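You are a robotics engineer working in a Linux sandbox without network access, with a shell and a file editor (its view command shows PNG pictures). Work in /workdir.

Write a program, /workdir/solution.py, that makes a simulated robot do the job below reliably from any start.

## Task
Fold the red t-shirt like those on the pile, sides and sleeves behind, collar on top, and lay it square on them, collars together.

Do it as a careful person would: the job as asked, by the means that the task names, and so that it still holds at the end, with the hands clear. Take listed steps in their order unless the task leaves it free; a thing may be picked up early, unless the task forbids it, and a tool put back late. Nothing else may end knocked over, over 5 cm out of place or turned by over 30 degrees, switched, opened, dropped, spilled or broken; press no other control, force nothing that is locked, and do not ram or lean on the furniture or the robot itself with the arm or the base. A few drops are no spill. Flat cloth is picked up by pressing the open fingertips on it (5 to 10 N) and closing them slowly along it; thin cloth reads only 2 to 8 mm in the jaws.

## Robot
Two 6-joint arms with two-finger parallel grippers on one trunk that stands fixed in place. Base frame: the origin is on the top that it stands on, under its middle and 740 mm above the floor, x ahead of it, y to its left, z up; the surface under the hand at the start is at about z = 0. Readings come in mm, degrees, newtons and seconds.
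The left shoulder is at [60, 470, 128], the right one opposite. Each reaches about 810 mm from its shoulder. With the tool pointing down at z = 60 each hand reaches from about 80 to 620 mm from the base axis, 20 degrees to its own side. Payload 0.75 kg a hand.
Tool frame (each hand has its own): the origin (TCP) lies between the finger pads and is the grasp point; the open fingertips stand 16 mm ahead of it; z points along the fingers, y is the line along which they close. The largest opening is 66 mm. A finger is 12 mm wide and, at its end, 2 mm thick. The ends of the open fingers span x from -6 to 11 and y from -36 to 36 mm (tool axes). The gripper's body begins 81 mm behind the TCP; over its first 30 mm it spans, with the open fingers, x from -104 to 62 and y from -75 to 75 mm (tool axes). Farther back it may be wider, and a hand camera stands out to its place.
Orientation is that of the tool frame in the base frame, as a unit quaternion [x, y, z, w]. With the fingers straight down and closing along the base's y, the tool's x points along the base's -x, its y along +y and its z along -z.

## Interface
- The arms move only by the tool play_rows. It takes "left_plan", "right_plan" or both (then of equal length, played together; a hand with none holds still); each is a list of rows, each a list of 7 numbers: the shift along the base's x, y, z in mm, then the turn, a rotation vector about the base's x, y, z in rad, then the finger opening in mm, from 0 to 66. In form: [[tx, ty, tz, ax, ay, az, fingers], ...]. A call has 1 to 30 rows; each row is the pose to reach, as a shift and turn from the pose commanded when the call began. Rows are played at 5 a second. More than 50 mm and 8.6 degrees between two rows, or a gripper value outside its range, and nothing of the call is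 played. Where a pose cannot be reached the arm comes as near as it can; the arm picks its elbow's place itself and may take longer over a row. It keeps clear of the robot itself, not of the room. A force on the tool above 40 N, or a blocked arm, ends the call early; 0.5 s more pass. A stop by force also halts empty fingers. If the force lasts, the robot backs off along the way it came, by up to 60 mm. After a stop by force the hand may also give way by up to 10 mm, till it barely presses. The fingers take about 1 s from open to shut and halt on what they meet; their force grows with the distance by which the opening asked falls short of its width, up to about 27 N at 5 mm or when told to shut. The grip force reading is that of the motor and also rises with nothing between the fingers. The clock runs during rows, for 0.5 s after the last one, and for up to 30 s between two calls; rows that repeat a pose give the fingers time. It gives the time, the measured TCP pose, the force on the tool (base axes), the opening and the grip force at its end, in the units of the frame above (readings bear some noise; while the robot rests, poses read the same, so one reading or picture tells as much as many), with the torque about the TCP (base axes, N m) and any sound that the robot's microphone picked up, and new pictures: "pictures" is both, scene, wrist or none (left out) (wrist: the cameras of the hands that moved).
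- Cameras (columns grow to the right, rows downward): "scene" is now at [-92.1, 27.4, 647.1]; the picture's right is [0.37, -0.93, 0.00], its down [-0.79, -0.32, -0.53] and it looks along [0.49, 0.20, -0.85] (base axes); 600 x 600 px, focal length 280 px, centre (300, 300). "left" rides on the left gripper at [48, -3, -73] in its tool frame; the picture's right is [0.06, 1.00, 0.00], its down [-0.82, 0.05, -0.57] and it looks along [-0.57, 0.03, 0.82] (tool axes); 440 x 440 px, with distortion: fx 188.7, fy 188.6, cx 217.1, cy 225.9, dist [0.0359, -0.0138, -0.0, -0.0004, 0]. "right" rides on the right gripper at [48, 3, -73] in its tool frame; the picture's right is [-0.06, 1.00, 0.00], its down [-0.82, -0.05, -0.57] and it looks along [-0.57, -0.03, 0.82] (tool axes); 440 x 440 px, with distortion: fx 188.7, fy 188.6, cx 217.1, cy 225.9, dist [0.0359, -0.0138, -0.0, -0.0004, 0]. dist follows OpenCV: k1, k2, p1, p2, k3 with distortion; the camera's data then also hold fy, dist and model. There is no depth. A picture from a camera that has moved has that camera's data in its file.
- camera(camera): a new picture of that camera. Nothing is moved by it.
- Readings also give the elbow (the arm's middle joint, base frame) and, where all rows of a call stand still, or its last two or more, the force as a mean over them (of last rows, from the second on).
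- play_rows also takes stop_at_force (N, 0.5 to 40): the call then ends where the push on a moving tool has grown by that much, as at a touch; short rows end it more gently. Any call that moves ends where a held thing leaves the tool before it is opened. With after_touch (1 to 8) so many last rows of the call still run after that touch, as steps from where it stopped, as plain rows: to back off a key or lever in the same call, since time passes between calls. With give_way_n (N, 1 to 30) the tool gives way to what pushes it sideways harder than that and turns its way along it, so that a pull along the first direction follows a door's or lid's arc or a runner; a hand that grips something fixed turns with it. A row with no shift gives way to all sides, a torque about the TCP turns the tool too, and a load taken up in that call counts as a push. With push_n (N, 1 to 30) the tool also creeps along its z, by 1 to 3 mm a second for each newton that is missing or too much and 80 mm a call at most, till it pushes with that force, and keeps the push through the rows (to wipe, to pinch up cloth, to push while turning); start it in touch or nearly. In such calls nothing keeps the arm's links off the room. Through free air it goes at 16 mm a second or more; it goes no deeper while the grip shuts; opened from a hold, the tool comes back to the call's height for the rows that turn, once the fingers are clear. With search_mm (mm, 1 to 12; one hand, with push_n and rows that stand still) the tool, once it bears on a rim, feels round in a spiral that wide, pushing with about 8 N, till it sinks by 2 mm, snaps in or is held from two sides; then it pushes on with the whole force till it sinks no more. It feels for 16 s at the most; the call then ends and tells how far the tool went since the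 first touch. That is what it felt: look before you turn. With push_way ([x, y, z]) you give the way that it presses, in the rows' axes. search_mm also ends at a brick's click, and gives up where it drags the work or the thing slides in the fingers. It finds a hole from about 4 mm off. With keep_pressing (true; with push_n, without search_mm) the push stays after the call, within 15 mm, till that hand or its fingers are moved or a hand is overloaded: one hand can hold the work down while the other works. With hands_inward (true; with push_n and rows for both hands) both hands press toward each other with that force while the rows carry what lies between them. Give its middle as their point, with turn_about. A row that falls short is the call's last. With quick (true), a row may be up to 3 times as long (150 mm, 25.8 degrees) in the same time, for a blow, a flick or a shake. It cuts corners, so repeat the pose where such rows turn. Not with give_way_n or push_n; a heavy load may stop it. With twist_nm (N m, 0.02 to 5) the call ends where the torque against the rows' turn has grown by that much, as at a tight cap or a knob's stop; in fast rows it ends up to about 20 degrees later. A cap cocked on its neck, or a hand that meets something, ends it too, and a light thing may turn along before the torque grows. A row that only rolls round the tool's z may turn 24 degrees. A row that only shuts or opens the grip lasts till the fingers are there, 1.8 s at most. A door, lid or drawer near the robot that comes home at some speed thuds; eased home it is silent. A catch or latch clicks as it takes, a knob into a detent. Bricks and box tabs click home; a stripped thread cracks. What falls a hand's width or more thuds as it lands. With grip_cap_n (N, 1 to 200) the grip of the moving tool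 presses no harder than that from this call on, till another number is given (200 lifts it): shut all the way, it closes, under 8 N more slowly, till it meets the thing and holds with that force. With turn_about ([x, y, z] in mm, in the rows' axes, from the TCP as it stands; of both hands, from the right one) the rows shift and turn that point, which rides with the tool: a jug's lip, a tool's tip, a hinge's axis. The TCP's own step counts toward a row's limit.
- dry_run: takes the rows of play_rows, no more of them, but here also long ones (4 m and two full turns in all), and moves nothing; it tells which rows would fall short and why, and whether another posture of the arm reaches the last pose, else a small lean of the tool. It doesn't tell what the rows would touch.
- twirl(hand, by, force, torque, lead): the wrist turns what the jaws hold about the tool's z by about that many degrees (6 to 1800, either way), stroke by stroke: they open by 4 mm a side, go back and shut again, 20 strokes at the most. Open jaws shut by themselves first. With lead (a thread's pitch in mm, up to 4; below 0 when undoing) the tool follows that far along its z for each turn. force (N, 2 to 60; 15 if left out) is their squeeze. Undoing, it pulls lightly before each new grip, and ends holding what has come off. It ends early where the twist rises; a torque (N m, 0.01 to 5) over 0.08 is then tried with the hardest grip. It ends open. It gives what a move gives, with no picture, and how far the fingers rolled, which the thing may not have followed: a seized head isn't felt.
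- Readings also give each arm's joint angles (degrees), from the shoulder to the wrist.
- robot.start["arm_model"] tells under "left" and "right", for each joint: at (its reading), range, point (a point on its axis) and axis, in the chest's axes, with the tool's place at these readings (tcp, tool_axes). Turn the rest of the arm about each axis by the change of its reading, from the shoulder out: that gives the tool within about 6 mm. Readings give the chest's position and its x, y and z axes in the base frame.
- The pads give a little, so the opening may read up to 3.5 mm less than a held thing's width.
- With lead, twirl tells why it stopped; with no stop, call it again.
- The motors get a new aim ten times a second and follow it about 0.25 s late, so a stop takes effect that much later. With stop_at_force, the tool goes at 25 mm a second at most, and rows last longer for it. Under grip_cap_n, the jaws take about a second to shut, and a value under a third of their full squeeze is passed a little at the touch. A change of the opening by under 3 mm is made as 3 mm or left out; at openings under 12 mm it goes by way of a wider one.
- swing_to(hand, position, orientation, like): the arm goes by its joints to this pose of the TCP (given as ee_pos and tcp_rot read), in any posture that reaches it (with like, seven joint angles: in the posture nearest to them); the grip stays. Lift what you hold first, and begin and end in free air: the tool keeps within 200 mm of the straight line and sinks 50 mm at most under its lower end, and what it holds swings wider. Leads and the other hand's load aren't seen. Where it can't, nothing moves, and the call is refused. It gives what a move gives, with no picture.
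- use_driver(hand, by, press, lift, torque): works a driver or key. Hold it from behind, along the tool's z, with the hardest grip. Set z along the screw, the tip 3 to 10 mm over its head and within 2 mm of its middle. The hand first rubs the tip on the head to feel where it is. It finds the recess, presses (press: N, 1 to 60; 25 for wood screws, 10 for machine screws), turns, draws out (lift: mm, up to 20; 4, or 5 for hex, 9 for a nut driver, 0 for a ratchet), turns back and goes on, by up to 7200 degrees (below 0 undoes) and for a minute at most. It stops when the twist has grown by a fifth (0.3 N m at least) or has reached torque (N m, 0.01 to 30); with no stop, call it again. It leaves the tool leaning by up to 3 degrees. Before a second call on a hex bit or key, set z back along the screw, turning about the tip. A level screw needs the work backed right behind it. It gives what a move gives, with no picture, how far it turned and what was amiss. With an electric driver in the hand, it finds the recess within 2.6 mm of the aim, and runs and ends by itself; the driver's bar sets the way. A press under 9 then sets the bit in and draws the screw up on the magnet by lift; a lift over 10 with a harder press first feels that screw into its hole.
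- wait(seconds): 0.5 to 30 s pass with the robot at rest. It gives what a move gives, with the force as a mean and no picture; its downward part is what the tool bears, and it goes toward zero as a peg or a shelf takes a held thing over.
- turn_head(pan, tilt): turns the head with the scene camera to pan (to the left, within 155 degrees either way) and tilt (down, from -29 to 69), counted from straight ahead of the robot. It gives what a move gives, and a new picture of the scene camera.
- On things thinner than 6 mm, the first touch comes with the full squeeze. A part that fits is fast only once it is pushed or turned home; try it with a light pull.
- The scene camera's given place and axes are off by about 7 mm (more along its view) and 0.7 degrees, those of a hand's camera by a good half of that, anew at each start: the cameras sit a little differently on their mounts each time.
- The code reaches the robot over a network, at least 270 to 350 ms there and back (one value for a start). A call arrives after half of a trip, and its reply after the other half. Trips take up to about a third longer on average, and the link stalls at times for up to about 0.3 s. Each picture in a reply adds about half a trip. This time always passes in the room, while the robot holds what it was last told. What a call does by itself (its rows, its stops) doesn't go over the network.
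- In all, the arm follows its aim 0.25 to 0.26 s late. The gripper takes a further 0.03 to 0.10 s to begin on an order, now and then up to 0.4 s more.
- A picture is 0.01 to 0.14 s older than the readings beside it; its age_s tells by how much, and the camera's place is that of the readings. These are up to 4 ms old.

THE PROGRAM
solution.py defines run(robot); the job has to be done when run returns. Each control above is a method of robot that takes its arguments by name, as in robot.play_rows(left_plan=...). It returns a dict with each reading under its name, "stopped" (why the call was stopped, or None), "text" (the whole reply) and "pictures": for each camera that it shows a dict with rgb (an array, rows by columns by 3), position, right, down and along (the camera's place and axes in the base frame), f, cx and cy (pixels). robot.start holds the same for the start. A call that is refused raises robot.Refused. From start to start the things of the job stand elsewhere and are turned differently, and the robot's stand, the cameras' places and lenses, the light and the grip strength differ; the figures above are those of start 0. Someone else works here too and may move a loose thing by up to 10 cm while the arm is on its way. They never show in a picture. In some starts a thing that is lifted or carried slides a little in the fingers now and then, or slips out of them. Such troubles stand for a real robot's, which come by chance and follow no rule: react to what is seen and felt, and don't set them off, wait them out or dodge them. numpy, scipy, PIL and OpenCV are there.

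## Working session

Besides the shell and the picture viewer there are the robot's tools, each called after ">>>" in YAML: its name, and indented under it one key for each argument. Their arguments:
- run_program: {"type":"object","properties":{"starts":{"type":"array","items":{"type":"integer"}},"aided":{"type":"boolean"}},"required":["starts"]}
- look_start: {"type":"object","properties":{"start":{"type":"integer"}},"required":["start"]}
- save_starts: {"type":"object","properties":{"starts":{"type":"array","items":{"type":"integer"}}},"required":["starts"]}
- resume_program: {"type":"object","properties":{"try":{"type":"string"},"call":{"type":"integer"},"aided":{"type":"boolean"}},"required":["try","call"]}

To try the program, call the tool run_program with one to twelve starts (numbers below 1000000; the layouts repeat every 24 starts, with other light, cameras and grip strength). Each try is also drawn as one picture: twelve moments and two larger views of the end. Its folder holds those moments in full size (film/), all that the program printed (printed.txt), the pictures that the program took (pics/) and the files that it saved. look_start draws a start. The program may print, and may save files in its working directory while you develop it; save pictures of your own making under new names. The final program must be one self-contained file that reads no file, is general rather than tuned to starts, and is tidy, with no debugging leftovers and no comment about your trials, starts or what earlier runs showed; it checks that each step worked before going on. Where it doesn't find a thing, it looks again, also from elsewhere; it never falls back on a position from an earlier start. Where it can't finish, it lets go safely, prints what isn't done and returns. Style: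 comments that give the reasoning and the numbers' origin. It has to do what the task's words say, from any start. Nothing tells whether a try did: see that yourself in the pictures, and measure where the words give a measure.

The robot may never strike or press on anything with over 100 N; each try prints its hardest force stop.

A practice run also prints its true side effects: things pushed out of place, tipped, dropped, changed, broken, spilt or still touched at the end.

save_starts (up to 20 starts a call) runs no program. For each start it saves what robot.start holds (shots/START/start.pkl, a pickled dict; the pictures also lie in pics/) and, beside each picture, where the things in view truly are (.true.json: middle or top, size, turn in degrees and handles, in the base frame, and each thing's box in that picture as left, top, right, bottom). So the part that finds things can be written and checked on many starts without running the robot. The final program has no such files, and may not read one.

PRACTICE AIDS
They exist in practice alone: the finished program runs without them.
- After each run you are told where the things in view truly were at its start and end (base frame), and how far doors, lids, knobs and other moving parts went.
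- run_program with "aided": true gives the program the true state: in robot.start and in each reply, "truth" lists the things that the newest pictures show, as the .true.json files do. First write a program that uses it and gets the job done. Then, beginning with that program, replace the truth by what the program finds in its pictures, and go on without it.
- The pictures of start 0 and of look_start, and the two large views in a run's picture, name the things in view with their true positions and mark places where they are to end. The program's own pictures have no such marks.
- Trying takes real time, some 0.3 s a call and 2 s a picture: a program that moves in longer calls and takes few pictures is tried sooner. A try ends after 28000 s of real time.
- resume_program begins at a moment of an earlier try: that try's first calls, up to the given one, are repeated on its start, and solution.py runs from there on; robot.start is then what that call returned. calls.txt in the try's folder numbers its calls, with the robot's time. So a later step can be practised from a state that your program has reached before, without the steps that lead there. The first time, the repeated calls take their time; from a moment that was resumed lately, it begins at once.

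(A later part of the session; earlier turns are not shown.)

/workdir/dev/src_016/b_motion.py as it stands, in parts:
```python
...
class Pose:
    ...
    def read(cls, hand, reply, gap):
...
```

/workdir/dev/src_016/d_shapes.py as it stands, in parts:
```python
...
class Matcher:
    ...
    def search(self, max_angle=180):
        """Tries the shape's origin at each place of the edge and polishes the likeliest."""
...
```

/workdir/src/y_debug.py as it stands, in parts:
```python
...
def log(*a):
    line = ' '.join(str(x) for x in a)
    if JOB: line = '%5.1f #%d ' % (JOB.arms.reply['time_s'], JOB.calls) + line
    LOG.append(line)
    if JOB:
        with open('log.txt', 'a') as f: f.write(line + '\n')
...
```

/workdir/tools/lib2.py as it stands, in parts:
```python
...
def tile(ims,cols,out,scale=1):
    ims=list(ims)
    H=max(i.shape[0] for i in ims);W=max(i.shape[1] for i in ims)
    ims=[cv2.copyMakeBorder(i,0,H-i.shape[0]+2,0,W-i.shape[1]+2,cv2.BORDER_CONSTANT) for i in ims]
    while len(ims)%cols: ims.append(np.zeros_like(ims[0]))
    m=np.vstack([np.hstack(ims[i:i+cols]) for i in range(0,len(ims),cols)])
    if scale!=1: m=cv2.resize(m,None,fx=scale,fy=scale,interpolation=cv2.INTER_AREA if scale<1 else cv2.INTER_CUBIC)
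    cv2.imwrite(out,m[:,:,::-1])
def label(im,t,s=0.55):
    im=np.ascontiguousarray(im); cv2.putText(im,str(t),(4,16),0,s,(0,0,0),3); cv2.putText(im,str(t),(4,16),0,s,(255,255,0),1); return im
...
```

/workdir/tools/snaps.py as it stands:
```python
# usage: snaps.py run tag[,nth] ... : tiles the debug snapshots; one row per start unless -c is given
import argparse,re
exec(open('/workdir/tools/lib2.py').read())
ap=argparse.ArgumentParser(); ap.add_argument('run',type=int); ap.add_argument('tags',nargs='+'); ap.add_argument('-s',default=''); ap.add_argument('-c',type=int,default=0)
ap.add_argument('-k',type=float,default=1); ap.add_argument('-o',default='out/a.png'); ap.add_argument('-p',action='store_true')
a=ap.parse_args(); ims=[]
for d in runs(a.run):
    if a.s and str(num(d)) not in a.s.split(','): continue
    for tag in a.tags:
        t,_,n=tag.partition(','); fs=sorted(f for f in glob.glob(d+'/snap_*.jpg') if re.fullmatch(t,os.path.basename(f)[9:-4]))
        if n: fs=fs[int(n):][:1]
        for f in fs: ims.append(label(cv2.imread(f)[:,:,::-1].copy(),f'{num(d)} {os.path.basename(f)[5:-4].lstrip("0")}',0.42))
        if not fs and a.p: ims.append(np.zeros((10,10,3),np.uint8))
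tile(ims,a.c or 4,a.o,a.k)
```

```bash
cd /workdir; cut -c1-260 runs/016_start28/log.txt | grep -v TRUTH | head -120
```

```text
  0.0 #0 layout 4 key 1
  3.8 #2 table -168.0 594.0 pile [ 195. -223.] 173
  3.8 #2 ATTEMPT 0 {'spot': [42, 0], 'back': 0, 'drag': 6}
  3.8 #2 top [ 31. 185.] 11 1 5.7
  6.9 #3 pinch left [111. 320.] closing -123 yaw -33 [-18.  11.] guess [0. 0.] shift [-22. -14.]
 12.1 #4 pinched real 116 l [109. 319.   2.] F[ 1. -0.  9.] w2.2/32.6
 20.4 #6 trailed real 290 l [291. 490. 129.] F[ 1. -1.  4.] w2.0/32.8 [[333, 194, 13], [357, 101, 19], [294, 34, 5], [278, 475, 128]] [352.0, 278.0, 6.0] 139.0
 20.4 #6 tips 460 [460, 460, 400, 414]
 23.4 #7 pinch right [301.  48.] closing 100 yaw 10 [0. 0.] guess [-8. -5.] shift [-16.  -9.]
 30.9 #8 pinched real 482 r [299.  52.  -2.] F[0. 1. 8.] w2.8/32.7
 37.8 #10 away 435 real 633 l [458. 355.  78.] F[-9.  2. -1.] w2.0/33.2 r [455. -92.  88.] F[-12. -12.  -2.] w2.5/33.3 [[176, 257, 2], [166, -39, 7], [450, -100, 94], [448, 346, 77]] [510.0, 116.0, 2.0] 105.0
 37.8 #10 hem [185. 116.] -1 1.4
 42.1 #12 pinch right [202.  42.] closing 89 yaw -1 [0. 0.] guess [-16.  -9.] shift [-14. -17.]
 50.3 #13 pinched real 830 r [203.  41.  -2.] F[-0. -1.  9.] w3.5/7.1
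 58.0 #15 toward 425 real 938 l [197. 341.  54.] F[ 3. -4.  2.] w2.0/32.9 r [205. -90.  94.] F[1. 1. 4.] w2.8/5.1 [[288, 34, 9], [181, -111, 42], [491, -6, 15], [188, 334, 53]] [408.0, 242.0, 5.0] 107.0
 58.0 #15 top [445. 242.] -139 1 3.1
 63.3 #17 pinch left [467. 141.] closing 119 yaw -151 [0. 0.] guess [-17. -11.] shift [-23. -23.]
 71.4 #18 pinched real 1149 l [467. 138.   3.] F[ 6. -7. 10.] w4.5/9.5
 75.7 #19 hung 380 real 1214 l [484. 359. 377.] F[-2.  0. -7.] w4.2/7.8 r [533. -18. 379.] F[-12. -12. -10.] w2.8/4.6 [[564, 18, 150], [540, -21, 328], [497, 301, 276], [455, 245, 44]] [458.0, 369.0, 272.0] 393.0
 81.8 #21 laid 390 real 1287 l [163. 302.  13.] F[-1. -3.  2.] w4.2/7.7 r [250. -77.  22.] F[-1. -5.  2.] w2.8/4.4 [[448, 5, 20], [284, -69, 8], [261, 266, 14], [419, 227, 5]] [242.0, 332.0, 6.0] 37.0
 85.8 #23 see the first side [146. 297.] -53 from [232. 357.] -80 6.3 [[-26.0, -67.0, -103.0, -137.0, -143.0], [170.0, 217.0, 241.0, 157.0, 156.0]] [[137.0, 26.0, 8.0], [419.0, 430.0, 437.0]]
 85.8 #23 seen real 1316 [[448, 3, 20], [282, -65, 9], [261, 264, 16], [419, 227, 5]] [242.0, 332.0, 6.0] 32.0
 85.8 #23 SETBACK the first side did not come out right
 89.6 #25 ATTEMPT 1 {'spot': [95, 15], 'back': 14, 'drag': 6}
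 89.6 #25 top [293. -87.] 93 -1 3.1
 93.7 #26 pinch left [255. -87.] closing 59 yaw -11 [14. -3.] guess [-20. -17.] shift [-26.  -7.]
101.9 #27 pinched real 1421 l [258. -90.   6.] F[-0.  4.  9.] w4.0/5.1
110.3 #29 trailed real 1512 l [291. 494. 128.] F[4. 0. 2.] w3.5/3.0 [[335, 382, 4], [283, 469, 81], [254, 168, 20], [344, 115, 14]] [192.0, 81.0, 9.0] 148.0
110.3 #29 tips 427 [387, 427, 417, 427]
113.4 #30 pinch right [390. 130.] closing 165 yaw 75 [ 7. 27.] guess [-15. -10.] shift [-17.  -8.]
117.6 #31 pinched real 1584 r [384. 138.   3.] F[ -7. -13.   9.] w2.8/33.6
124.9 #33 away 424 real 1661 l [459. 350.  76.] F[-9.  2.  1.] w3.5/2.7 r [459. -84.  86.] F[-11. -12.  -1.] w2.2/32.8 [[398, 209, 4], [432, 306, 42], [162, 190, 3], [428, -84, 90]] [271.0, -45.0, 7.0] 97.0
124.9 #33 hem [229.  53.] 22 6.1
124.9 #33 top [288. -44.] 48 1 2.9
129.5 #35 pinch left [193. 195.] closing -28 yaw 62 [0. 0.] guess [-23. -15.] shift [-25. -13.]
133.7 #36 pinched real 1743 l [193. 193.   3.] F[ 2. -1. 10.] w2.5/33.2
140.9 #38 away 435 real 1827 l [457. 354.  81.] F[-9.  2. -0.] w2.5/33.2 r [458. -87.  77.] F[-12. -11.  -2.] w2.2/32.9 [[237, -1, 5], [220, 283, 2], [435, 338, 80], [426, -88, 82]] [390.0, 102.0, 16.0] 97.0
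140.9 #38 hem [205. 128.] 0 5.4
140.9 #38 top [475. -75.] 44 -1 4.5
140.9 #38 cuff (array([230.,  -1.]), (46, 194))
145.6 #40 pinch right [237.  15.] closing 66 yaw -24 [0. 0.] guess [-15. -13.] shift [-17.  -7.]
149.6 #41 pinched real 1938 r [240.  23.  -1.] F[1. 4. 8.] w3.2/33.1
156.6 #43 away 435 real 2016 l [457. 355.  74.] F[-8.  3. -0.] w2.5/33.1 r [458. -93.  89.] F[-11. -10.  -1.] w3.2/33.2 [[448, -107, 93], [277, 69, 10], [436, 338, 73], [288, -21, 10]] [388.0, 215.0, 2.0] 111.0
156.6 #43 hem [355. 150.] -38 6.6
156.6 #43 top [403. 221.] -46 -1 2.8
161.3 #45 pinch right [317. -21.] closing 31 yaw -59 [0. 0.] guess [-16.  -9.] shift [-22.  -5.]
165.4 #46 pinched real 2127 r [318. -18.  -1.] F[-2. -6.  8.] w2.2/33.4
172.8 #48 away 435 real 2253 l [456. 355.  75.] F[-8.  3.  0.] w2.5/33.2 r [458. -91.  87.] F[-12. -10.  -1.] w2.2/33.1 [[202, -5, 5], [264, 304, 10], [435, 339, 74], [431, -96, 98]] [386.0, 133.0, 16.0] 105.0
172.8 #48 hem [240. 164.] -14 2.5
177.1 #50 pinch right [240.  88.] closing 76 yaw -14 [0. 0.] guess [-16. -11.] shift [-18. -17.]
181.7 #51 pinched real 2368 r [239.  89.  -2.] F[ 3. 13. 11.] w3.0/32.7
189.5 #53 toward 425 real 2496 l [198. 343.  55.] F[ 4. -5.  2.] w2.5/33.1 r [202. -89. 103.] F[2. 2. 3.] w3.0/32.8 [[160, -114, 71], [269, 27, 2], [180, 334, 54], [446, 66, 8]] [239.0, 213.0, 25.0] 118.0
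189.5 #53 top [199. 228.] 10 1 4.1
197.9 #55 toward 435 real 2644 l [205. 341.  46.] F[ 1. -2.  3.] w2.5/32.8 r [203. -98.  90.] F[1. 3. 3.] w2.8/32.8 [[166, -122, 51], [283, 27, 2], [186, 330, 45], [464, 57, 8]] [275.0, 232.0, 5.0] 104.0
197.9 #55 top [312. 250.] -111 1 2.7
197.9 #55 WRONG WAY UP
205.5 #58 pinch left [484.  59.] closing 172 yaw -98 [-1. -7.] guess [-23. -19.] shift [-29.  -9.]
209.5 #59 pinched real 2714 l [480.  57.   4.] F[ 1. -2.  8.] w2.2/32.7
217.9 #61 trailed real 2842 l [298. 499. 133.] F[1. 1. 4.] w2.2/32.9 [[381, 214, 15], [229, 44, 10], [332, 126, 14], [276, 484, 139]] [240.0, 309.0, 2.0] 147.0
217.9 #61 tips 451 [451, 451, 386]
220.9 #62 pinch right [258.  67.] closing 65 yaw -25 [0. 0.] guess [-17. -12.] shift [-21. -10.]
225.7 #63 pinched real 2935 r [255.  72.  -2.] F[ 1.  1. 10.] w2.5/33.4
232.7 #65 away 435 real 3035 l [459. 352.  81.] F[-8.  2. -1.] w2.2/32.9 r [459. -90.  87.] F[-12. -11.  -2.] w2.2/32.9 [[375, 45, 2], [441, -94, 102], [176, -2, 11], [437, 335, 87]] [255.0, 237.0, 2.0] 113.0
232.7 #65 hem [218. 143.] -12 5.9
232.7 #65 top [265. 246.] -40 -1 0.9
237.1 #67 pinch right [204.  -4.] closing 36 yaw -54 [0. 0.] guess [-17. -11.] shift [-19.  -7.]
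241.1 #68 pinched real 3143 r [207.   1.  -2.] F[-1. -5.  9.] w3.0/33.2
248.2 #70 away 435 real 3299 l [460. 356.  77.] F[-8.  3.  1.] w2.0/33.2 r [459. -90.  85.] F[-11. -12.  -1.] w3.0/33.0 [[189, 249, 4], [181, -50, 2], [425, -94, 96], [438, 339, 83]] [366.0, 121.0, 6.0] 97.0
248.2 #70 hem [183. 104.] 4 2.7
252.6 #72 pinch right [206.  32.] closing 94 yaw 4 [0. 0.] guess [-17. -12.] shift [-15. -16.]
260.8 #73 pinched real 3565 r [209.  30.  -2.] F[ 0. -1. 10.] w4.0/8.8
268.3 #75 toward 425 real 3713 l [201. 342.  53.] F[ 3. -4.  1.] w2.0/33.3 r [201. -88.  91.] F[2. 4. 3.] w3.8/7.7 [[305, 32, 2], [182, -119, 53], [489, 9, 1], [181, 333, 59]] [375.0, 246.0, 2.0] 105.0
268.3 #75 top [413. 251.] -132 1 2.1
273.5 #77 pinch left [447. 153.] closing 126 yaw -144 [0. 0.] guess [-25. -17.] shift [-29. -13.]
281.6 #78 pinched real 3911 l [446. 153.   3.] F[ 4. -3.  9.] w4.0/6.7
286.0 #79 hung 381 real 3966 l [484. 359. 379.] F[12. -4. 12.] w3.8/6.3 r [538. -18. 382.] F[-13. -11. -11.] w3.8/7.6 [[527, -44, 152], [542, -30, 346], [499, 306, 246], [451, 275, 52]] [459.0, 372.0, 288.0] 397.0
291.9 #81 laid 389 real 4030 l [166. 302.  12.] F[ 0. -1.  4.] w3.8/6.7 r [253. -76.  25.] F[-1.  1.  5.] w3.5/7.9 [[454, -46, 2], [285, -78, 16], [292, 276, 11], [456, 290, 4]] [229.0, 338.0, 2.0] 36.0
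296.0 #83 see the first side [241. 350.] -77 from [232. 357.] -80 3.2 [[-91.0, -95.0, -100.0, -99.0, -100.0], [151.0, 220.0, 161.0, 160.0, 158.0]] [[5.0, 12.0, 5.0], [438.0, 435.0, 437.0]]
296.0 #83 seen real 4050 [[454, -46, 2], [284, -78, 16], [292, 274, 10], [456, 290, 4]] [230.0, 337.0, 2.0] 31.0
296.0 #83 SETBACK the first side is folded askew
300.3 #85 ATTEMPT 2 {'spot': [42, 0], 'back': 14, 'drag': 6}
300.3 #85 top [239. 350.] -81 1 2.5
303.5 #86 pinch left [484. 272.] closing -158 yaw -68 [0. 0.] guess [-24. -18.] shift [-26. -12.]
311.7 #87 pinched real 4139 l [483. 271.   2.] F[ 2. -2.  9.] w4.0/5.5
319.9 #89 trailed real 4244 l [298. 494. 129.] F[ 1. -1.  4.] w3.5/3.1 [[362, 293, 2], [290, 55, 7], [303, 138, 1], [269, 504, 142]] [283.0, 381.0, 2.0] 149.0
319.9 #89 tips 434 [433, 434]
322.8 #90 pinch right [322.  77.] closing 64 yaw 2 [7. 0.] guess [-18. -10.] shift [-20. -12.]
326.8 #91 pinched real 4336 r [321.  83.  -1.] F[ 7. 18. 11.] w3.0/32.7
333.7 #93 away 435 real 4424 l [460. 354.  78.] F[-9.  3.  0.] w3.5/3.3 r [458. -89.  84.] F[-12. -11.  -2.] w2.8/32.6 [[345, 90, 1], [427, -99, 94], [175, 2, 9], [418, 355, 92]] [252.0, 250.0, 2.0] 101.0
333.7 #93 hem [217. 155.] -11 5.7
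333.7 #93 top [260. 256.] -39 -1 1.1
338.3 #95 pinch right [205.   5.] closing 38 yaw -52 [0. 0.] guess [-17. -11.] shift [-19.  -7.]
342.7 #96 pinched real 4547 r [208.   9.  -2.] F[-0. -2. 10.] w2.8/33.5
349.8 #98 away 435 real 4635 l [456. 356.  77.] F[-8.  2.  0.] w3.5/3.6 r [460. -89.  83.] F[-11. -12.  -2.] w2.5/33.6 [[180, 274, 11], [192, -32, 5], [430, -92, 92], [411, 356, 91]] [362.0, 128.0, 6.0] 98.0
349.8 #98 hem [201. 123.] 1 1.7
354.3 #100 pinch right [220.  51.] closing 91 yaw 1 [0. 0.] guess [-17. -12.] shift [-13. -16.]
362.4 #101 pinched real 4805 r [225.  47.  -2.] F[-1. -0. 10.] w4.0/12.7
369.9 #103 toward 425 real 4956 l [200. 343.  53.] F[ 4. -5.  0.] w3.5/3.4 r [205. -92.  95.] F[1. 4. 3.] w3.5/12.5 [[272, 37, 2], [184, -119, 47], [482, 10, 1], [157, 343, 64]] [370.0, 249.0, 2.0] 109.0
369.9 #103 top [406. 253.] -133 1 1.9
375.0 #105 pinch left [438. 155.] closing 125 yaw -145 [0. 0.] guess [-27. -15.] shift [-29. -19.]
383.2 #106 pinched real 5152 l [440. 150.   3.] F[ 6. -6. 10.] w3.8/10.9
387.5 #107 hung 378 real 5194 l [484. 359. 376.] F[-2. -1. -7.] w3.5/9.7 r [535. -15. 385.] F[-13. -13. -11.] w3.5/12.0 [[501, -45, 156], [540, -24, 340], [480, 307, 253], [446, 264, 41]] [463.0, 374.0, 277.0] 399.0
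393.4 #109 laid 389 real 5245 l [167. 303.  12.] F[ 0. -1.  4.] w3.5/10.3 r [254. -75.  24.] F[-0.  2.  4.] w3.5/12.1 [[446, -47, 2], [287, -71, 12], [277, 277, 6], [414, 271, 1]] [236.0, 340.0, 2.0] 35.0
397.7 #111 see the first side [250. 355.] -79 from [232. 357.] -80 2.3 [[-99.0, -99.0, -98.0, -99.0, -99.0], [183.0, 218.0, 160.0, 157.0, 156.0]] [[11.0, 15.0, 6.0], [440.0, 438.0, 439.0]]
397.7 #111 seen real 5263 [[446, -47, 2], [285, -70, 15], [277, 276, 6], [413, 271, 1]] [236.0, 339.0, 2.0] 25.0
397.7 #111 SETBACK the first side is folded askew
401.5 #113 ATTEMPT 3 {'spot': [95, 15], 'back': 0, 'drag': 14}
401.5 #113 top [251. 354.] -78 1 3.0
```

```bash
cd /workdir; for d in runs/016_start*; do echo "== ${d##*start} $(grep table $d/log.txt | cut -c10-)"; grep -E "see the (first|second) side" $d/log.txt | cut -c1-250 | awk '!s[$4 $5]++' ; done
```

```text
== 24 table -74.0 674.0 pile [ 362. -147.] 172
 77.3 #23 see the first side [326. 442.] -92 from [343. 436.] -96 2.5 [[-70.0, -67.0, -66.0, -68.0, -71.0], [193.0, 232.0, 158.0, 159.0, 156.0]] [[12.0, 18.0, 11.0], [439.0, 437.0, 437.0]]
102.5 #31 see the second side [357. 435.] -95 from [339. 442.] -92 3.2 [[-83.0, -80.0, -76.0, -75.0, -74.0], [81.0, 78.0, 79.0, 76.0, 55.0]] [[10.0, 16.0, 19.0], [437.0, 431.0, 373.0]]
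== 28 table -168.0 594.0 pile [ 195. -223.] 173
 85.8 #23 see the first side [146. 297.] -53 from [232. 357.] -80 6.3 [[-26.0, -67.0, -103.0, -137.0, -143.0], [170.0, 217.0, 241.0, 157.0, 156.0]] [[137.0, 26.0, 8.0], [419.0, 430.0, 437.0]]
== 29 table -136.0 622.0 pile [ 328. -110.] 157
 84.4 #22 see the first side [366. 506.] -109 from [366. 497.] -112 3.7 [[-82.0, -80.0, -76.0, -75.0, -78.0], [202.0, 228.0, 156.0, 156.0, 156.0]] [[1.0, 11.0, 7.0], [443.0, 443.0, 443.0]]
105.8 #30 see the second side [380. 492.] -110 from [378. 502.] -109 2.0 [[-81.0, -82.0, -78.0, -76.0, -79.0], [85.0, 79.0, 79.0, 78.0, 77.0]] [[0.0, 10.0, 7.0], [438.0, 437.0, 437.0]]
== 31 table -128.0 632.0 pile [ 141. -234.] -178
 79.1 #23 see the first side [294. 373.] -90 from [292. 371.] -92 2.7 [[-90.0, -83.0, -77.0, -70.0, -72.0], [193.0, 228.0, 158.0, 155.0, 157.0]] [[15.0, 17.0, 8.0], [442.0, 439.0, 438.0]]
 99.0 #31 see the second side [312. 364.] -92 from [307. 373.] -90 3.9 [[-90.0, -86.0, -79.0, -72.0, -72.0], [91.0, 84.0, 80.0, 73.0, 67.0]] [[10.0, 15.0, 11.0], [435.0, 431.0, 427.0]]
== 33 table -186.0 550.0 pile [ 187. -186.] 178
 79.8 #23 see the first side [190. 337.] -75 from [216. 349.] -80 4.1 [[-70.0, -67.0, -69.0, -74.0, -78.0], [183.0, 239.0, 157.0, 159.0, 156.0]] [[21.0, 19.0, 8.0], [430.0, 430.0, 433.0]]
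100.8 #31 see the second side [221. 329.] -79 from [202. 340.] -75 2.9 [[-80.0, -77.0, -77.0, -76.0, -71.0], [80.0, 79.0, 77.0, 76.0, 73.0]] [[9.0, 12.0, 10.0], [425.0, 415.0, 415.0]]
== 34 table -138.0 598.0 pile [ 168. -197.] -177
 75.9 #23 see the first side [218. 352.] -79 from [232. 357.] -80 4.4 [[-77.0, -71.0, -68.0, -63.0, -60.0], [182.0, 231.0, 159.0, 155.0, 159.0]] [[15.0, 17.0, 7.0], [390.0, 434.0, 427.0]]
100.0 #31 see the second side [240. 346.] -79 from [230. 354.] -79 3.6 [[-85.0, -80.0, -79.0, -73.0, -72.0], [91.0, 84.0, 79.0, 76.0, 67.0]] [[8.0, 14.0, 13.0], [428.0, 422.0, 415.0]]
== 35 table -72.0 678.0 pile [ 197. -210.] -176
110.8 #30 see the first side [290. 406.] -89 from [308. 387.] -92 3.9 [[-79.0, -76.0, -72.0, -65.0, -62.0], [180.0, 249.0, 165.0, 158.0, 155.0]] [[23.0, 22.0, 14.0], [444.0, 439.0, 435.0]]
136.2 #38 see the second side [305. 395.] -90 from [303. 406.] -89 4.8 [[-83.0, -83.0, -78.0, -74.0, -72.0], [92.0, 96.0, 93.0, 85.0, 71.0]] [[17.0, 14.0, 8.0], [434.0, 429.0, 427.0]]
== 38 table -136.0 604.0 pile [ 275. -126.] -157
 80.8 #23 see the first side [327. 427.] -105 from [349. 416.] -108 4.1 [[-71.0, -68.0, -67.0, -64.0, -62.0], [179.0, 245.0, 163.0, 158.0, 157.0]] [[19.0, 19.0, 14.0], [421.0, 435.0, 433.0]]
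102.7 #31 see the second side [330. 422.] -104 from [339. 423.] -105 5.2 [[-66.0, -67.0, -68.0, -69.0, -70.0], [81.0, 78.0, 73.0, 72.0, 68.0]] [[23.0, 23.0, 26.0], [436.0, 434.0, 433.0]]
== 41 table -82.0 672.0 pile [ 339. -124.] 158
100.7 #28 see the first side [343. 493.] -99 from [363. 487.] -104 3.6 [[-77.0, -77.0, -76.0, -77.0, -77.0], [187.0, 243.0, 160.0, 157.0, 157.0]] [[20.0, 23.0, 11.0], [442.0, 439.0, 437.0]]
121.9 #36 see the second side [369. 478.] -103 from [356. 491.] -99 3.8 [[-84.0, -81.0, -79.0, -81.0, -83.0], [87.0, 85.0, 84.0, 78.0, 76.0]] [[13.0, 16.0, 13.0], [435.0, 433.0, 432.0]]
== 42 table -134.0 618.0 pile [ 235. -156.] -158
 75.6 #23 see the first side [292. 379.] -90 from [300. 379.] -92 3.2 [[-79.0, -75.0, -69.0, -66.0, -66.0], [192.0, 233.0, 159.0, 157.0, 157.0]] [[18.0, 20.0, 12.0], [441.0, 437.0, 435.0]]
 96.2 #31 see the second side [310. 375.] -90 from [305. 379.] -90 2.3 [[-84.0, -80.0, -74.0, -71.0, -75.0], [83.0, 79.0, 77.0, 74.0, 69.0]] [[15.0, 19.0, 15.0], [434.0, 432.0, 432.0]]
== 44 table -218.0 522.0 pile [  99. -276.] 161
287.2 #72 see the first side [141. 332.] -77 from [160. 333.] -80 1.6 [[-73.0, -71.0, -68.0, -68.0, -70.0], [176.0, 235.0, 160.0, 160.0, 157.0]] [[9.0, 12.0, 2.0], [443.0, 439.0, 437.0]]
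315.9 #80 see the second side [168. 333.] -79 from [154. 335.] -77 3.0 [[-87.0, -81.0, -76.0, -75.0, -76.0], [87.0, 86.0, 85.0, 77.0, 72.0]] [[2.0, 13.0, 14.0], [440.0, 435.0, 435.0]]
== 47 table -136.0 624.0 pile [ 203. -157.] -158
 85.6 #23 see the first side [293. 375.] -91 from [292. 371.] -92 3.1 [[-85.0, -80.0, -74.0, -68.0, -68.0], [195.0, 227.0, 159.0, 155.0, 155.0]] [[2.0, 13.0, 7.0], [445.0, 442.0, 440.0]]
110.7 #31 see the second side [309. 364.] -92 from [306. 375.] -91 2.5 [[-83.0, -80.0, -77.0, -76.0, -76.0], [88.0, 85.0, 82.0, 79.0, 73.0]] [[2.0, 12.0, 8.0], [437.0, 433.0, 437.0]]
```

```bash
cd /workdir; ls runs/016_start28/ runs/016_start28/pics | head -150 | tr '\n' ' '; cat tools/lib2.py; cat tools/neck.py; python3 tools/neck.py 16
```

```text
runs/016_start28/: calls.txt film film.png log.txt pics printed.txt snap_001_top.jpg snap_002_corner.jpg snap_003_pinchl.jpg snap_004_trail.jpg snap_005_pinchr.jpg snap_006_hem.jpg snap_007_pinchr.jpg snap_008_top.jpg snap_009_pinchl.jpg snap_010_the_first_side.jpg snap_011_top.jpg snap_012_corner.jpg snap_013_pinchl.jpg snap_014_trail.jpg snap_015_pinchr.jpg snap_016_hem.jpg snap_017_top.jpg snap_018_pinchl.jpg snap_019_hem.jpg snap_020_top.jpg snap_021_pinchr.jpg snap_022_hem.jpg snap_023_top.jpg snap_024_pinchr.jpg snap_025_hem.jpg snap_026_pinchr.jpg snap_027_top.jpg snap_028_top.jpg snap_029_pinchl.jpg snap_030_trail.jpg snap_031_pinchr.jpg snap_032_hem.jpg snap_033_top.jpg snap_034_pinchr.jpg snap_035_hem.jpg snap_036_pinchr.jpg snap_037_top.jpg snap_038_pinchl.jpg snap_039_the_first_side.jpg snap_040_top.jpg snap_041_corner.jpg snap_042_pinchl.jpg snap_043_trail.jpg snap_044_pinchr.jpg snap_045_hem.jpg snap_046_top.jpg snap_047_pinchr.jpg snap_048_hem.jpg snap_049_pinchr.jpg snap_050_top.jpg snap_051_pinchl.jpg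 snap_052_the_first_side.jpg snap_053_top.jpg snap_054_corner.jpg solution.py texts.txt  runs/016_start28/pics: 000_left.json 000_left.png 000_right.json 000_right.png 000_scene.json 000_scene.png 001_scene.json 001_scene.png 002_scene.json 002_scene.png 003_left.json 003_left.png 008_scene.json 008_scene.png 009_right.json 009_right.png 013_scene.json 013_scene.png 015_right.json 015_right.png 019_scene.json 019_scene.png 021_left.json 021_left.png 030_scene.json 030_scene.png 032_scene.json 032_scene.png 033_left.json 033_left.png 038_scene.json 038_scene.png 039_right.json 039_right.png 043_scene.json 043_scene.png 045_left.json 045_left.png 049_scene.json 049_scene.png 051_right.json 051_right.png 055_scene.json 055_scene.png 057_right.json 057_right.png 061_scene.json 061_scene.png 063_right.json 063_right.png 067_scene.json 067_scene.png 069_scene.json 069_scene.png 071_scene.json 071_scene.png 072_left.json 072_left.png 076_scene.json 076_scene.png 077_right.json 077_right.png 081_scene.json 081_scene.png 083_right.json 083_right.png 087_scene.json 087_scene.png 089_right.json 089_right.png 093_scene.json 093_scene.png 095_left.json 095_left.png 102_scene.json 102_scene.png 104_scene.json 104_scene.png 105_left.json 105_left.png 109_scene.json 109_scene.png 110_right.json 110_right.png 113_scene.json import json,glob,sys,os,pickle
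def log(*a): print(*a)
for _f in sorted(glob.glob('/workdir/src/[a-y]_*.py')): exec(compile(open(_f).read(),_f,'exec'))
def load(f):
    f=f[:-4] if f.endswith('.png') else f
    c=json.load(open(f+'.json')); c['rgb']=cv2.imread(f+'.png')[:,:,::-1].copy()
    return c
def show(v,crop=(700,-200,620,-380),edge=True):
    im=np.clip(v.rgb*200,0,255).astype(np.uint8); im[~v.seen]=0
    im[~v.known]=(im[~v.known]*0.6+np.array([0,50,0])).astype(np.uint8)
    if edge and v.cloth is not None:
        cs=cv2.findContours(v.cloth.astype(np.uint8),cv2.RETR_LIST,cv2.CHAIN_APPROX_NONE)[0]; cv2.drawContours(im,cs,-1,(0,255,255),1)
    return im
def crop(im,x1=700,x0=-200,y1=620,y0=-380):
    a=to_cell([x1,y1]).astype(int); b=to_cell([x0,y0]).astype(int); return im[max(a[1],0):b[1],max(a[0],0):b[0]].copy()
def dot(im,p,col=(255,255,0),r=3): cv2.circle(im,tuple(to_cell(p).round().astype(int)),r,col,-1)
def line(im,P,col=(0,255,0),closed=False): cv2.polylines(im,[np.round(16*to_cell(np.array(P,float))).astype(np.int32)],closed,col,1,cv2.LINE_AA,4)
def tile(ims,cols,out,scale=1):
    ims=list(ims)
    H=max(i.shape[0] for i in ims);W=max(i.shape[1] for i in ims)
    ims=[cv2.copyMakeBorder(i,0,H-i.shape[0]+2,0,W-i.shape[1]+2,cv2.BORDER_CONSTANT) for i in ims]
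    while len(ims)%cols: ims.append(np.zeros_like(ims[0]))
    m=np.vstack([np.hstack(ims[i:i+cols]) for i in range(0,len(ims),cols)])
    if scale!=1: m=cv2.resize(m,None,fx=scale,fy=scale,interpolation=cv2.INTER_AREA if scale<1 else cv2.INTER_CUBIC)
    cv2.imwrite(out,m[:,:,::-1])
def label(im,t,s=0.55):
    im=np.ascontiguousarray(im); cv2.putText(im,str(t),(4,16),0,s,(0,0,0),3); cv2.putText(im,str(t),(4,16),0,s,(255,255,0),1); return im
def truth_of(n):
    T={}
    for m in [k for k in map(int,os.listdir('/workdir/shots')) if k%24==n%24]:
        for g in glob.glob(f'/workdir/shots/{m}/pics/*.true.json'):
            for t in json.load(open(g))['things']: T[t['name']]=t
    return T
def runs(k): return sorted(glob.glob(f'/workdir/runs/{k:03d}_*'),key=lambda d:int(d.split('start')[1]))
def num(d): return int(d.split('start')[1])

class DV:
    def __init__(s,o):
        u=lambda a:np.unpackbits(a)[:GRID_X.size].reshape(GRID_X.shape)>0
        s.cloth,s.known,s.yellow=u(o['cloth']),u(o['known']),u(o['yellow']); s.jpg=o['jpg']
    def im(s): return cv2.imdecode(s.jpg,1)
def dataset(): return [o for f in sorted(glob.glob('/workdir/dev/ds_*.pkl')) for o in pickle.load(open(f,'rb'))]
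def held_by(o,h):
    d=np.linalg.norm(o['own']-o['hands'][h],axis=1); k=int(np.argmin(d))
    return 'abBA'[k] if d[k]<60 else 'n' if np.linalg.norm(o['neck']-o['hands'][h])<95 else '?'
def state_of(o): return ''.join(held_by(o,h) for h in sorted(o['hands']))
# usage: neck.py RUN : widths of the two sides at the shoulders, measured from the true neck
import re,sys,glob,numpy as np,math,ast
def way(a): return np.array([math.cos(math.radians(a)),math.sin(math.radians(a))])
for d in sorted(glob.glob('/workdir/runs/%03d_start*'%int(sys.argv[1])),key=lambda d:int(d.split('start')[1])):
    L=open(d+'/log.txt').read().split('\n'); bias=None; out=''
    for a,b in zip(L,L[1:]):
        m=re.search(r' see (.*?) \[\s*(\S+)\s+(\S+)\s*\] (\S+) from \[.*?\] \S+ (\S+) (\[\[.*?\]\]) (\[\[.*\]\])',a)
        n=re.search(r'\]\] (\[.*?\]) ',b)
        if not m or not n: continue
        o=np.array([float(m[2]),float(m[3])]); ang=float(m[4]); neck=np.array(ast.literal_eval(n[1]))[:2]
        ext=np.array(eval(m[6],{'nan':np.nan}))
        if m[1]=='the first side':
            bias=neck-(o+12*way(ang))
            if out: print(out)
            out='%5s first %s hem %d'%(d.split('start')[1],ext[0,:3].astype(int),ext[0,4]); last=None
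        elif bias is not None and a!=last:
            off=(neck-bias-o)@way(ang+90); last=a
            out+=' | %s %d %d (%d %d)'%(m[1][4:8],*(ext[:,0]-off),*(ext[:,1]-off*0.8))
    if out: print(out)
   24 first [-70 -67 -66] hem -71 | seco -71 92 (-70 87) | seco -74 83 (-73 81) | half -76 79 (-78 80) | shir -101 88 (-95 78)
   24 first [-80 -79 -77] hem -74 | seco -83 90 (-81 88)
   28 first [ -26  -67 -103] hem -143
   28 first [ -91  -95 -100] hem -100
   28 first [-99 -99 -98] hem -99
   29 first [-82 -80 -76] hem -78 | seco -85 80 (-85 75) | seco -89 78 (-86 74) | half -94 77 (-90 79) | shir -83 96 (-82 95)
   29 first [-79 -78 -76] hem -73 | seco -84 74 (-84 73) | seco -86 72 (-83 74) | half -91 79 (-89 82)
   31 first [-90 -83 -77] hem -72 | seco -94 86 (-89 80) | seco -103 76 (-91 73) | half -103 70 (-97 67) | shir -74 117 (-75 102)
   31 first [-85 -82 -79] hem -69 | seco -88 94 (-87 91)
   33 first [-70 -67 -69] hem -78 | seco -71 88 (-69 86) | seco -74 86 (-70 85) | half -81 81 (-78 84) | shir -86 92 (-83 76)
   34 first [-77 -71 -68] hem -60 | seco -80 95 (-76 87) | seco -82 88 (-77 82) | half -84 82 (-84 83) | shir -81 111 (-82 96)
   34 first [-71 -71 -70] hem -72 | seco -72 95 (-70 93) | seco -75 90 (-72 87)
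   35 first [-79 -76 -72] hem -62 | seco -81 93 (-81 97) | seco -104 65 (-94 76) | half -103 67 (-97 73) | shir -73 113 (-74 100)
   38 first [-71 -68 -67] hem -62 | seco -76 70 (-75 69) | seco -97 52 (-88 55) | half -100 49 (-97 58) | shir -88 99 (-78 94)
   38 first [-81 -79 -74] hem -63
   41 first [-77 -77 -76] hem -77 | seco -76 94 (-75 90) | seco -94 78 (-87 78) | half -102 68 (-99 73) | shir -77 108 (-76 99)
   42 first [-79 -75 -69] hem -66 | seco -83 84 (-79 79) | seco -92 71 (-84 70) | half -95 68 (-86 71) | shir -77 103 (-75 83)
   44 first [-73 -71 -68] hem -70 | seco -77 96 (-73 93) | seco -77 93 (-75 90) | half -79 90 (-81 95) | shir -95 102 (-91 94)
   47 first [-85 -80 -74] hem -68 | seco -89 81 (-84 80) | seco -88 78 (-83 79) | seco -88 81 (-83 82)
   47 first [-83 -73 -69] hem -66 | seco -86 99 (-78 96) | seco -90 91 (-79 87) | seco -89 90 (-80 88) | seco -91 88 (-83 86)
```

```bash
cd /workdir; cat > /tmp/v.py <<'E'
exec(open('/workdir/tools/lib2.py').read())
ims=[]
for f in ['016_start28/snap_036_pinchr','016_start28/snap_038_pinchl','016_start28/snap_049_pinchr','016_start28/snap_051_pinchl']:
    ims.append(label(cv2.resize(cv2.imread('runs/'+f+'.jpg')[:,:,::-1],None,fx=2,fy=2,interpolation=cv2.INTER_CUBIC),f[9:11]+f[17:],0.45))
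for s in (24,42):
    fs=sorted(glob.glob(f'runs/016_start{s}/snap_*pinch*.jpg'))
    for f in fs[2:4]:
        ims.append(label(cv2.resize(cv2.imread(f)[:,:,::-1],None,fx=2,fy=2,interpolation=cv2.INTER_CUBIC),f[14:16]+f[22:-4],0.45))
tile(ims,4,'out/a.png')
E
python3 /tmp/v.py
```

```text
(no output)
```

View /workdir/out/a.png

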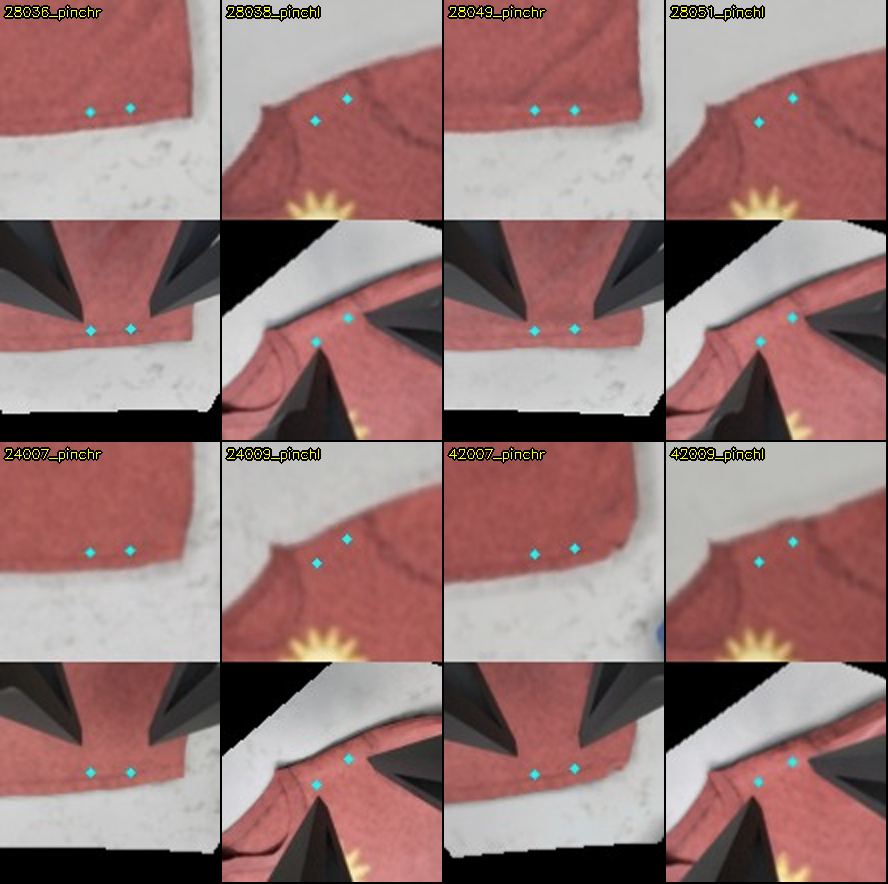

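```bash
cd /workdir; cat > tools/laid.py <<'E'
import re,sys,glob,numpy as np,math,ast
def way(a): return np.array([math.cos(math.radians(a)),math.sin(math.radians(a))])
for k in sys.argv[1:]:
  for d in sorted(glob.glob('/workdir/runs/%03d_start*'%int(k)),key=lambda d:int(d.split('start')[1])):
    L=open(d+'/log.txt').read().split('\n'); laid=None; pin={}
    for a in L:
        m=re.search(r'pinched real \d+ (\w) \[(.*?)\] F\[.*?\] w(\S+)',a)
        if m: pin[m[1]]=m[3]
        m=re.search(r' laid (\d+) real \d+ l \[(.*?)\] F.*? w(\S+) r \[(.*?)\] F.*? w(\S+)',a)
        if m: laid=[np.array(m[i].split(),float) for i in (2,4)],m[3],m[5]
        m=re.search(r' see the first side \[\s*(\S+)\s+(\S+)\s*\] (\S+) from \[(.*?)\] (\S+) (\S+) (\[\[.*?\]\]) (\[\[.*\]\])',a)
        if m and laid:
            o=np.array([float(m[1]),float(m[2])]); ang=float(m[3]); ext=np.array(eval(m[7],{'nan':np.nan}))
            loc=[np.r_[(p[:2]-o)@way(ang),(p[:2]-o)@way(ang+90),p[2]].round().astype(int).tolist() for p in laid[0]]
            print(k,d.split('start')[1],'ang',int(ang),'hands',loc,laid[1:],'crease',ext[0].astype(int),'sleeve',ext[1,:2].astype(int)); laid=None
E
python3 tools/laid.py 15 16
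```

```text
15 3 ang -94 hands [[40, -78, 12], [431, -58, 27]] ('4.0/8.8', '3.2/32.7') crease [-92 -89 -85 -83 -82] sleeve [184 245]
15 3 ang -93 hands [[25, -81, 14], [416, -68, 25]] ('3.8/11.5', '3.8/10.8') crease [-95 -90 -87 -82 -77] sleeve [183 242]
15 6 ang -109 hands [[50, -71, 13], [438, -53, 13]] ('3.1/28.0', '3.4/28.0') crease [-89 -84 -79 -74 -72] sleeve [189 238]
15 8 ang -104 hands [[34, -73, 12], [427, -67, 10]] ('3.6/9.3', '3.2/6.7') crease [-85 -84 -82 -80 -81] sleeve [179 242]
15 11 ang -90 hands [[44, -74, 15], [430, -59, 25]] ('3.8/6.8', '3.8/6.3') crease [-88 -81 -75 -68 -70] sleeve [183 249]
15 12 ang -81 hands [[44, -87, 12], [432, -51, 24]] ('3.9/7.8', '3.9/5.4') crease [-94 -82 -73 -65 -61] sleeve [185 241]
15 12 ang -78 hands [[42, -77, 12], [430, -61, 24]] ('3.9/7.4', '3.2/25.0') crease [-81 -75 -69 -69 -67] sleeve [177 247]
15 13 ang -77 hands [[43, -70, 13], [431, -63, 23]] ('4.3/7.7', '3.3/4.7') crease [-70 -70 -71 -71 -69] sleeve [175 233]
15 13 ang -68 hands [[3, -41, 13], [386, -93, 25]] ('3.6/10.7', '2.6/6.5') crease [-72 -80 -93 -97 -98] sleeve [178 221]
15 15 ang -111 hands [[46, -76, 14], [436, -45, 10]] ('3.8/6.8', '3.2/26.1') crease [-86 -83 -76 -70 -67] sleeve [177 226]
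15 16 ang -78 hands [[43, -68, 12], [432, -52, 26]] ('3.9/12.1', '3.2/11.5') crease [-84 -80 -76 -72 -69] sleeve [143 223]
15 19 ang -93 hands [[33, -98, 14], [420, -61, 18]] ('3.6/7.7', '3.6/8.9') crease [-102  -96  -87  -81  -78] sleeve [184 241]
15 21 ang -104 hands [[39, -96, 14], [430, -61, 11]] ('3.8/5.3', '2.8/25.7') crease [-103  -93  -80  -70  -64] sleeve [210 230]
15 21 ang -102 hands [[38, -73, 13], [429, -50, 10]] ('3.2/26.3', '2.5/26.6') crease [-93 -88 -79 -72 -67] sleeve [183 233]
15 22 ang -78 hands [[36, -64, 13], [425, -75, 24]] ('3.7/11.8', '3.7/10.9') crease [-80 -77 -74 -72 -77] sleeve [184 237]
15 25 ang -83 hands [[37, -85, 12], [425, -60, 24]] ('3.4/10.8', '3.1/31.1') crease [-95 -90 -81 -77 -77] sleeve [182 228]
16 24 ang -92 hands [[39, -62, 13], [429, -66, 27]] ('3.8/4.7', '3.5/22.3') crease [-70 -67 -66 -68 -71] sleeve [193 232]
16 24 ang -98 hands [[43, -74, 12], [432, -63, 23]] ('3.5/8.6', '3.2/4.6') crease [-80 -79 -77 -76 -74] sleeve [180 232]
16 28 ang -53 hands [[6, 17, 13], [361, -142, 22]] ('4.2/7.7', '2.8/4.4') crease [ -26  -67 -103 -137 -143] sleeve [170 217]
16 28 ang -77 hands [[30, -84, 12], [418, -84, 25]] ('3.8/6.7', '3.5/7.9') crease [ -91  -95 -100  -99 -100] sleeve [151 220]
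16 28 ang -79 hands [[35, -91, 12], [423, -78, 24]] ('3.5/10.3', '3.5/12.1') crease [-99 -99 -98 -99 -99] sleeve [183 218]
16 29 ang -109 hands [[44, -77, 16], [432, -70, 13]] ('3.6/8.9', '3.4/33.4') crease [-82 -80 -76 -75 -78] sleeve [202 228]
16 29 ang -107 hands [[43, -67, 11], [431, -72, 14]] ('3.4/32.9', '2.9/8.4') crease [-79 -78 -76 -74 -73] sleeve [185 226]
16 31 ang -90 hands [[40, -78, 15], [430, -72, 19]] ('3.8/8.4', '3.2/33.6') crease [-90 -83 -77 -70 -72] sleeve [193 228]
16 31 ang -91 hands [[39, -73, 16], [427, -59, 21]] ('3.6/11.4', '3.2/12.6') crease [-85 -82 -79 -76 -69] sleeve [177 231]
16 33 ang -75 hands [[30, -49, 11], [416, -66, 22]] ('2.9/32.2', '3.1/31.6') crease [-70 -67 -69 -74 -78] sleeve [183 239]
16 34 ang -79 hands [[37, -62, 12], [427, -50, 20]] ('3.6/10.2', '3.4/33.1') crease [-77 -71 -68 -63 -60] sleeve [182 231]
16 34 ang -75 hands [[22, -49, 11], [410, -63, 23]] ('3.6/11.3', '3.9/7.5') crease [-71 -71 -70 -71 -72] sleeve [171 223]
16 35 ang -89 hands [[54, -62, 12], [442, -59, 23]] ('3.8/13.2', '3.4/6.5') crease [-79 -76 -72 -65 -62] sleeve [180 249]
16 38 ang -105 hands [[40, -57, 13], [433, -51, 10]] ('3.1/32.8', '3.8/7.9') crease [-71 -68 -67 -64 -62] sleeve [179 245]
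16 38 ang -107 hands [[40, -72, 12], [431, -55, 10]] ('3.5/12.5', '3.8/9.2') crease [-81 -79 -74 -69 -63] sleeve [169 233]
16 41 ang -99 hands [[38, -60, 12], [426, -66, 15]] ('3.8/7.1', '2.2/33.2') crease [-77 -77 -76 -77 -77] sleeve [187 243]
16 42 ang -90 hands [[44, -68, 18], [427, -60, 27]] ('3.2/32.2', '3.2/32.2') crease [-79 -75 -69 -66 -66] sleeve [192 233]
16 44 ang -77 hands [[38, -57, 11], [428, -57, 21]] ('3.4/32.8', '3.5/11.4') crease [-73 -71 -68 -68 -70] sleeve [176 235]
16 47 ang -91 hands [[43, -75, 16], [429, -63, 22]] ('3.6/8.5', '3.3/6.9') crease [-85 -80 -74 -68 -68] sleeve [195 227]
16 47 ang -90 hands [[39, -72, 18], [426, -66, 21]] ('3.6/10.1', '3.0/29.0') crease [-83 -73 -69 -64 -66] sleeve [194 228]
```

```bash
cd /workdir; python3 tools/snaps.py 16 the_first_side -c 5 -k 0.9
```

```text
(no output)
```

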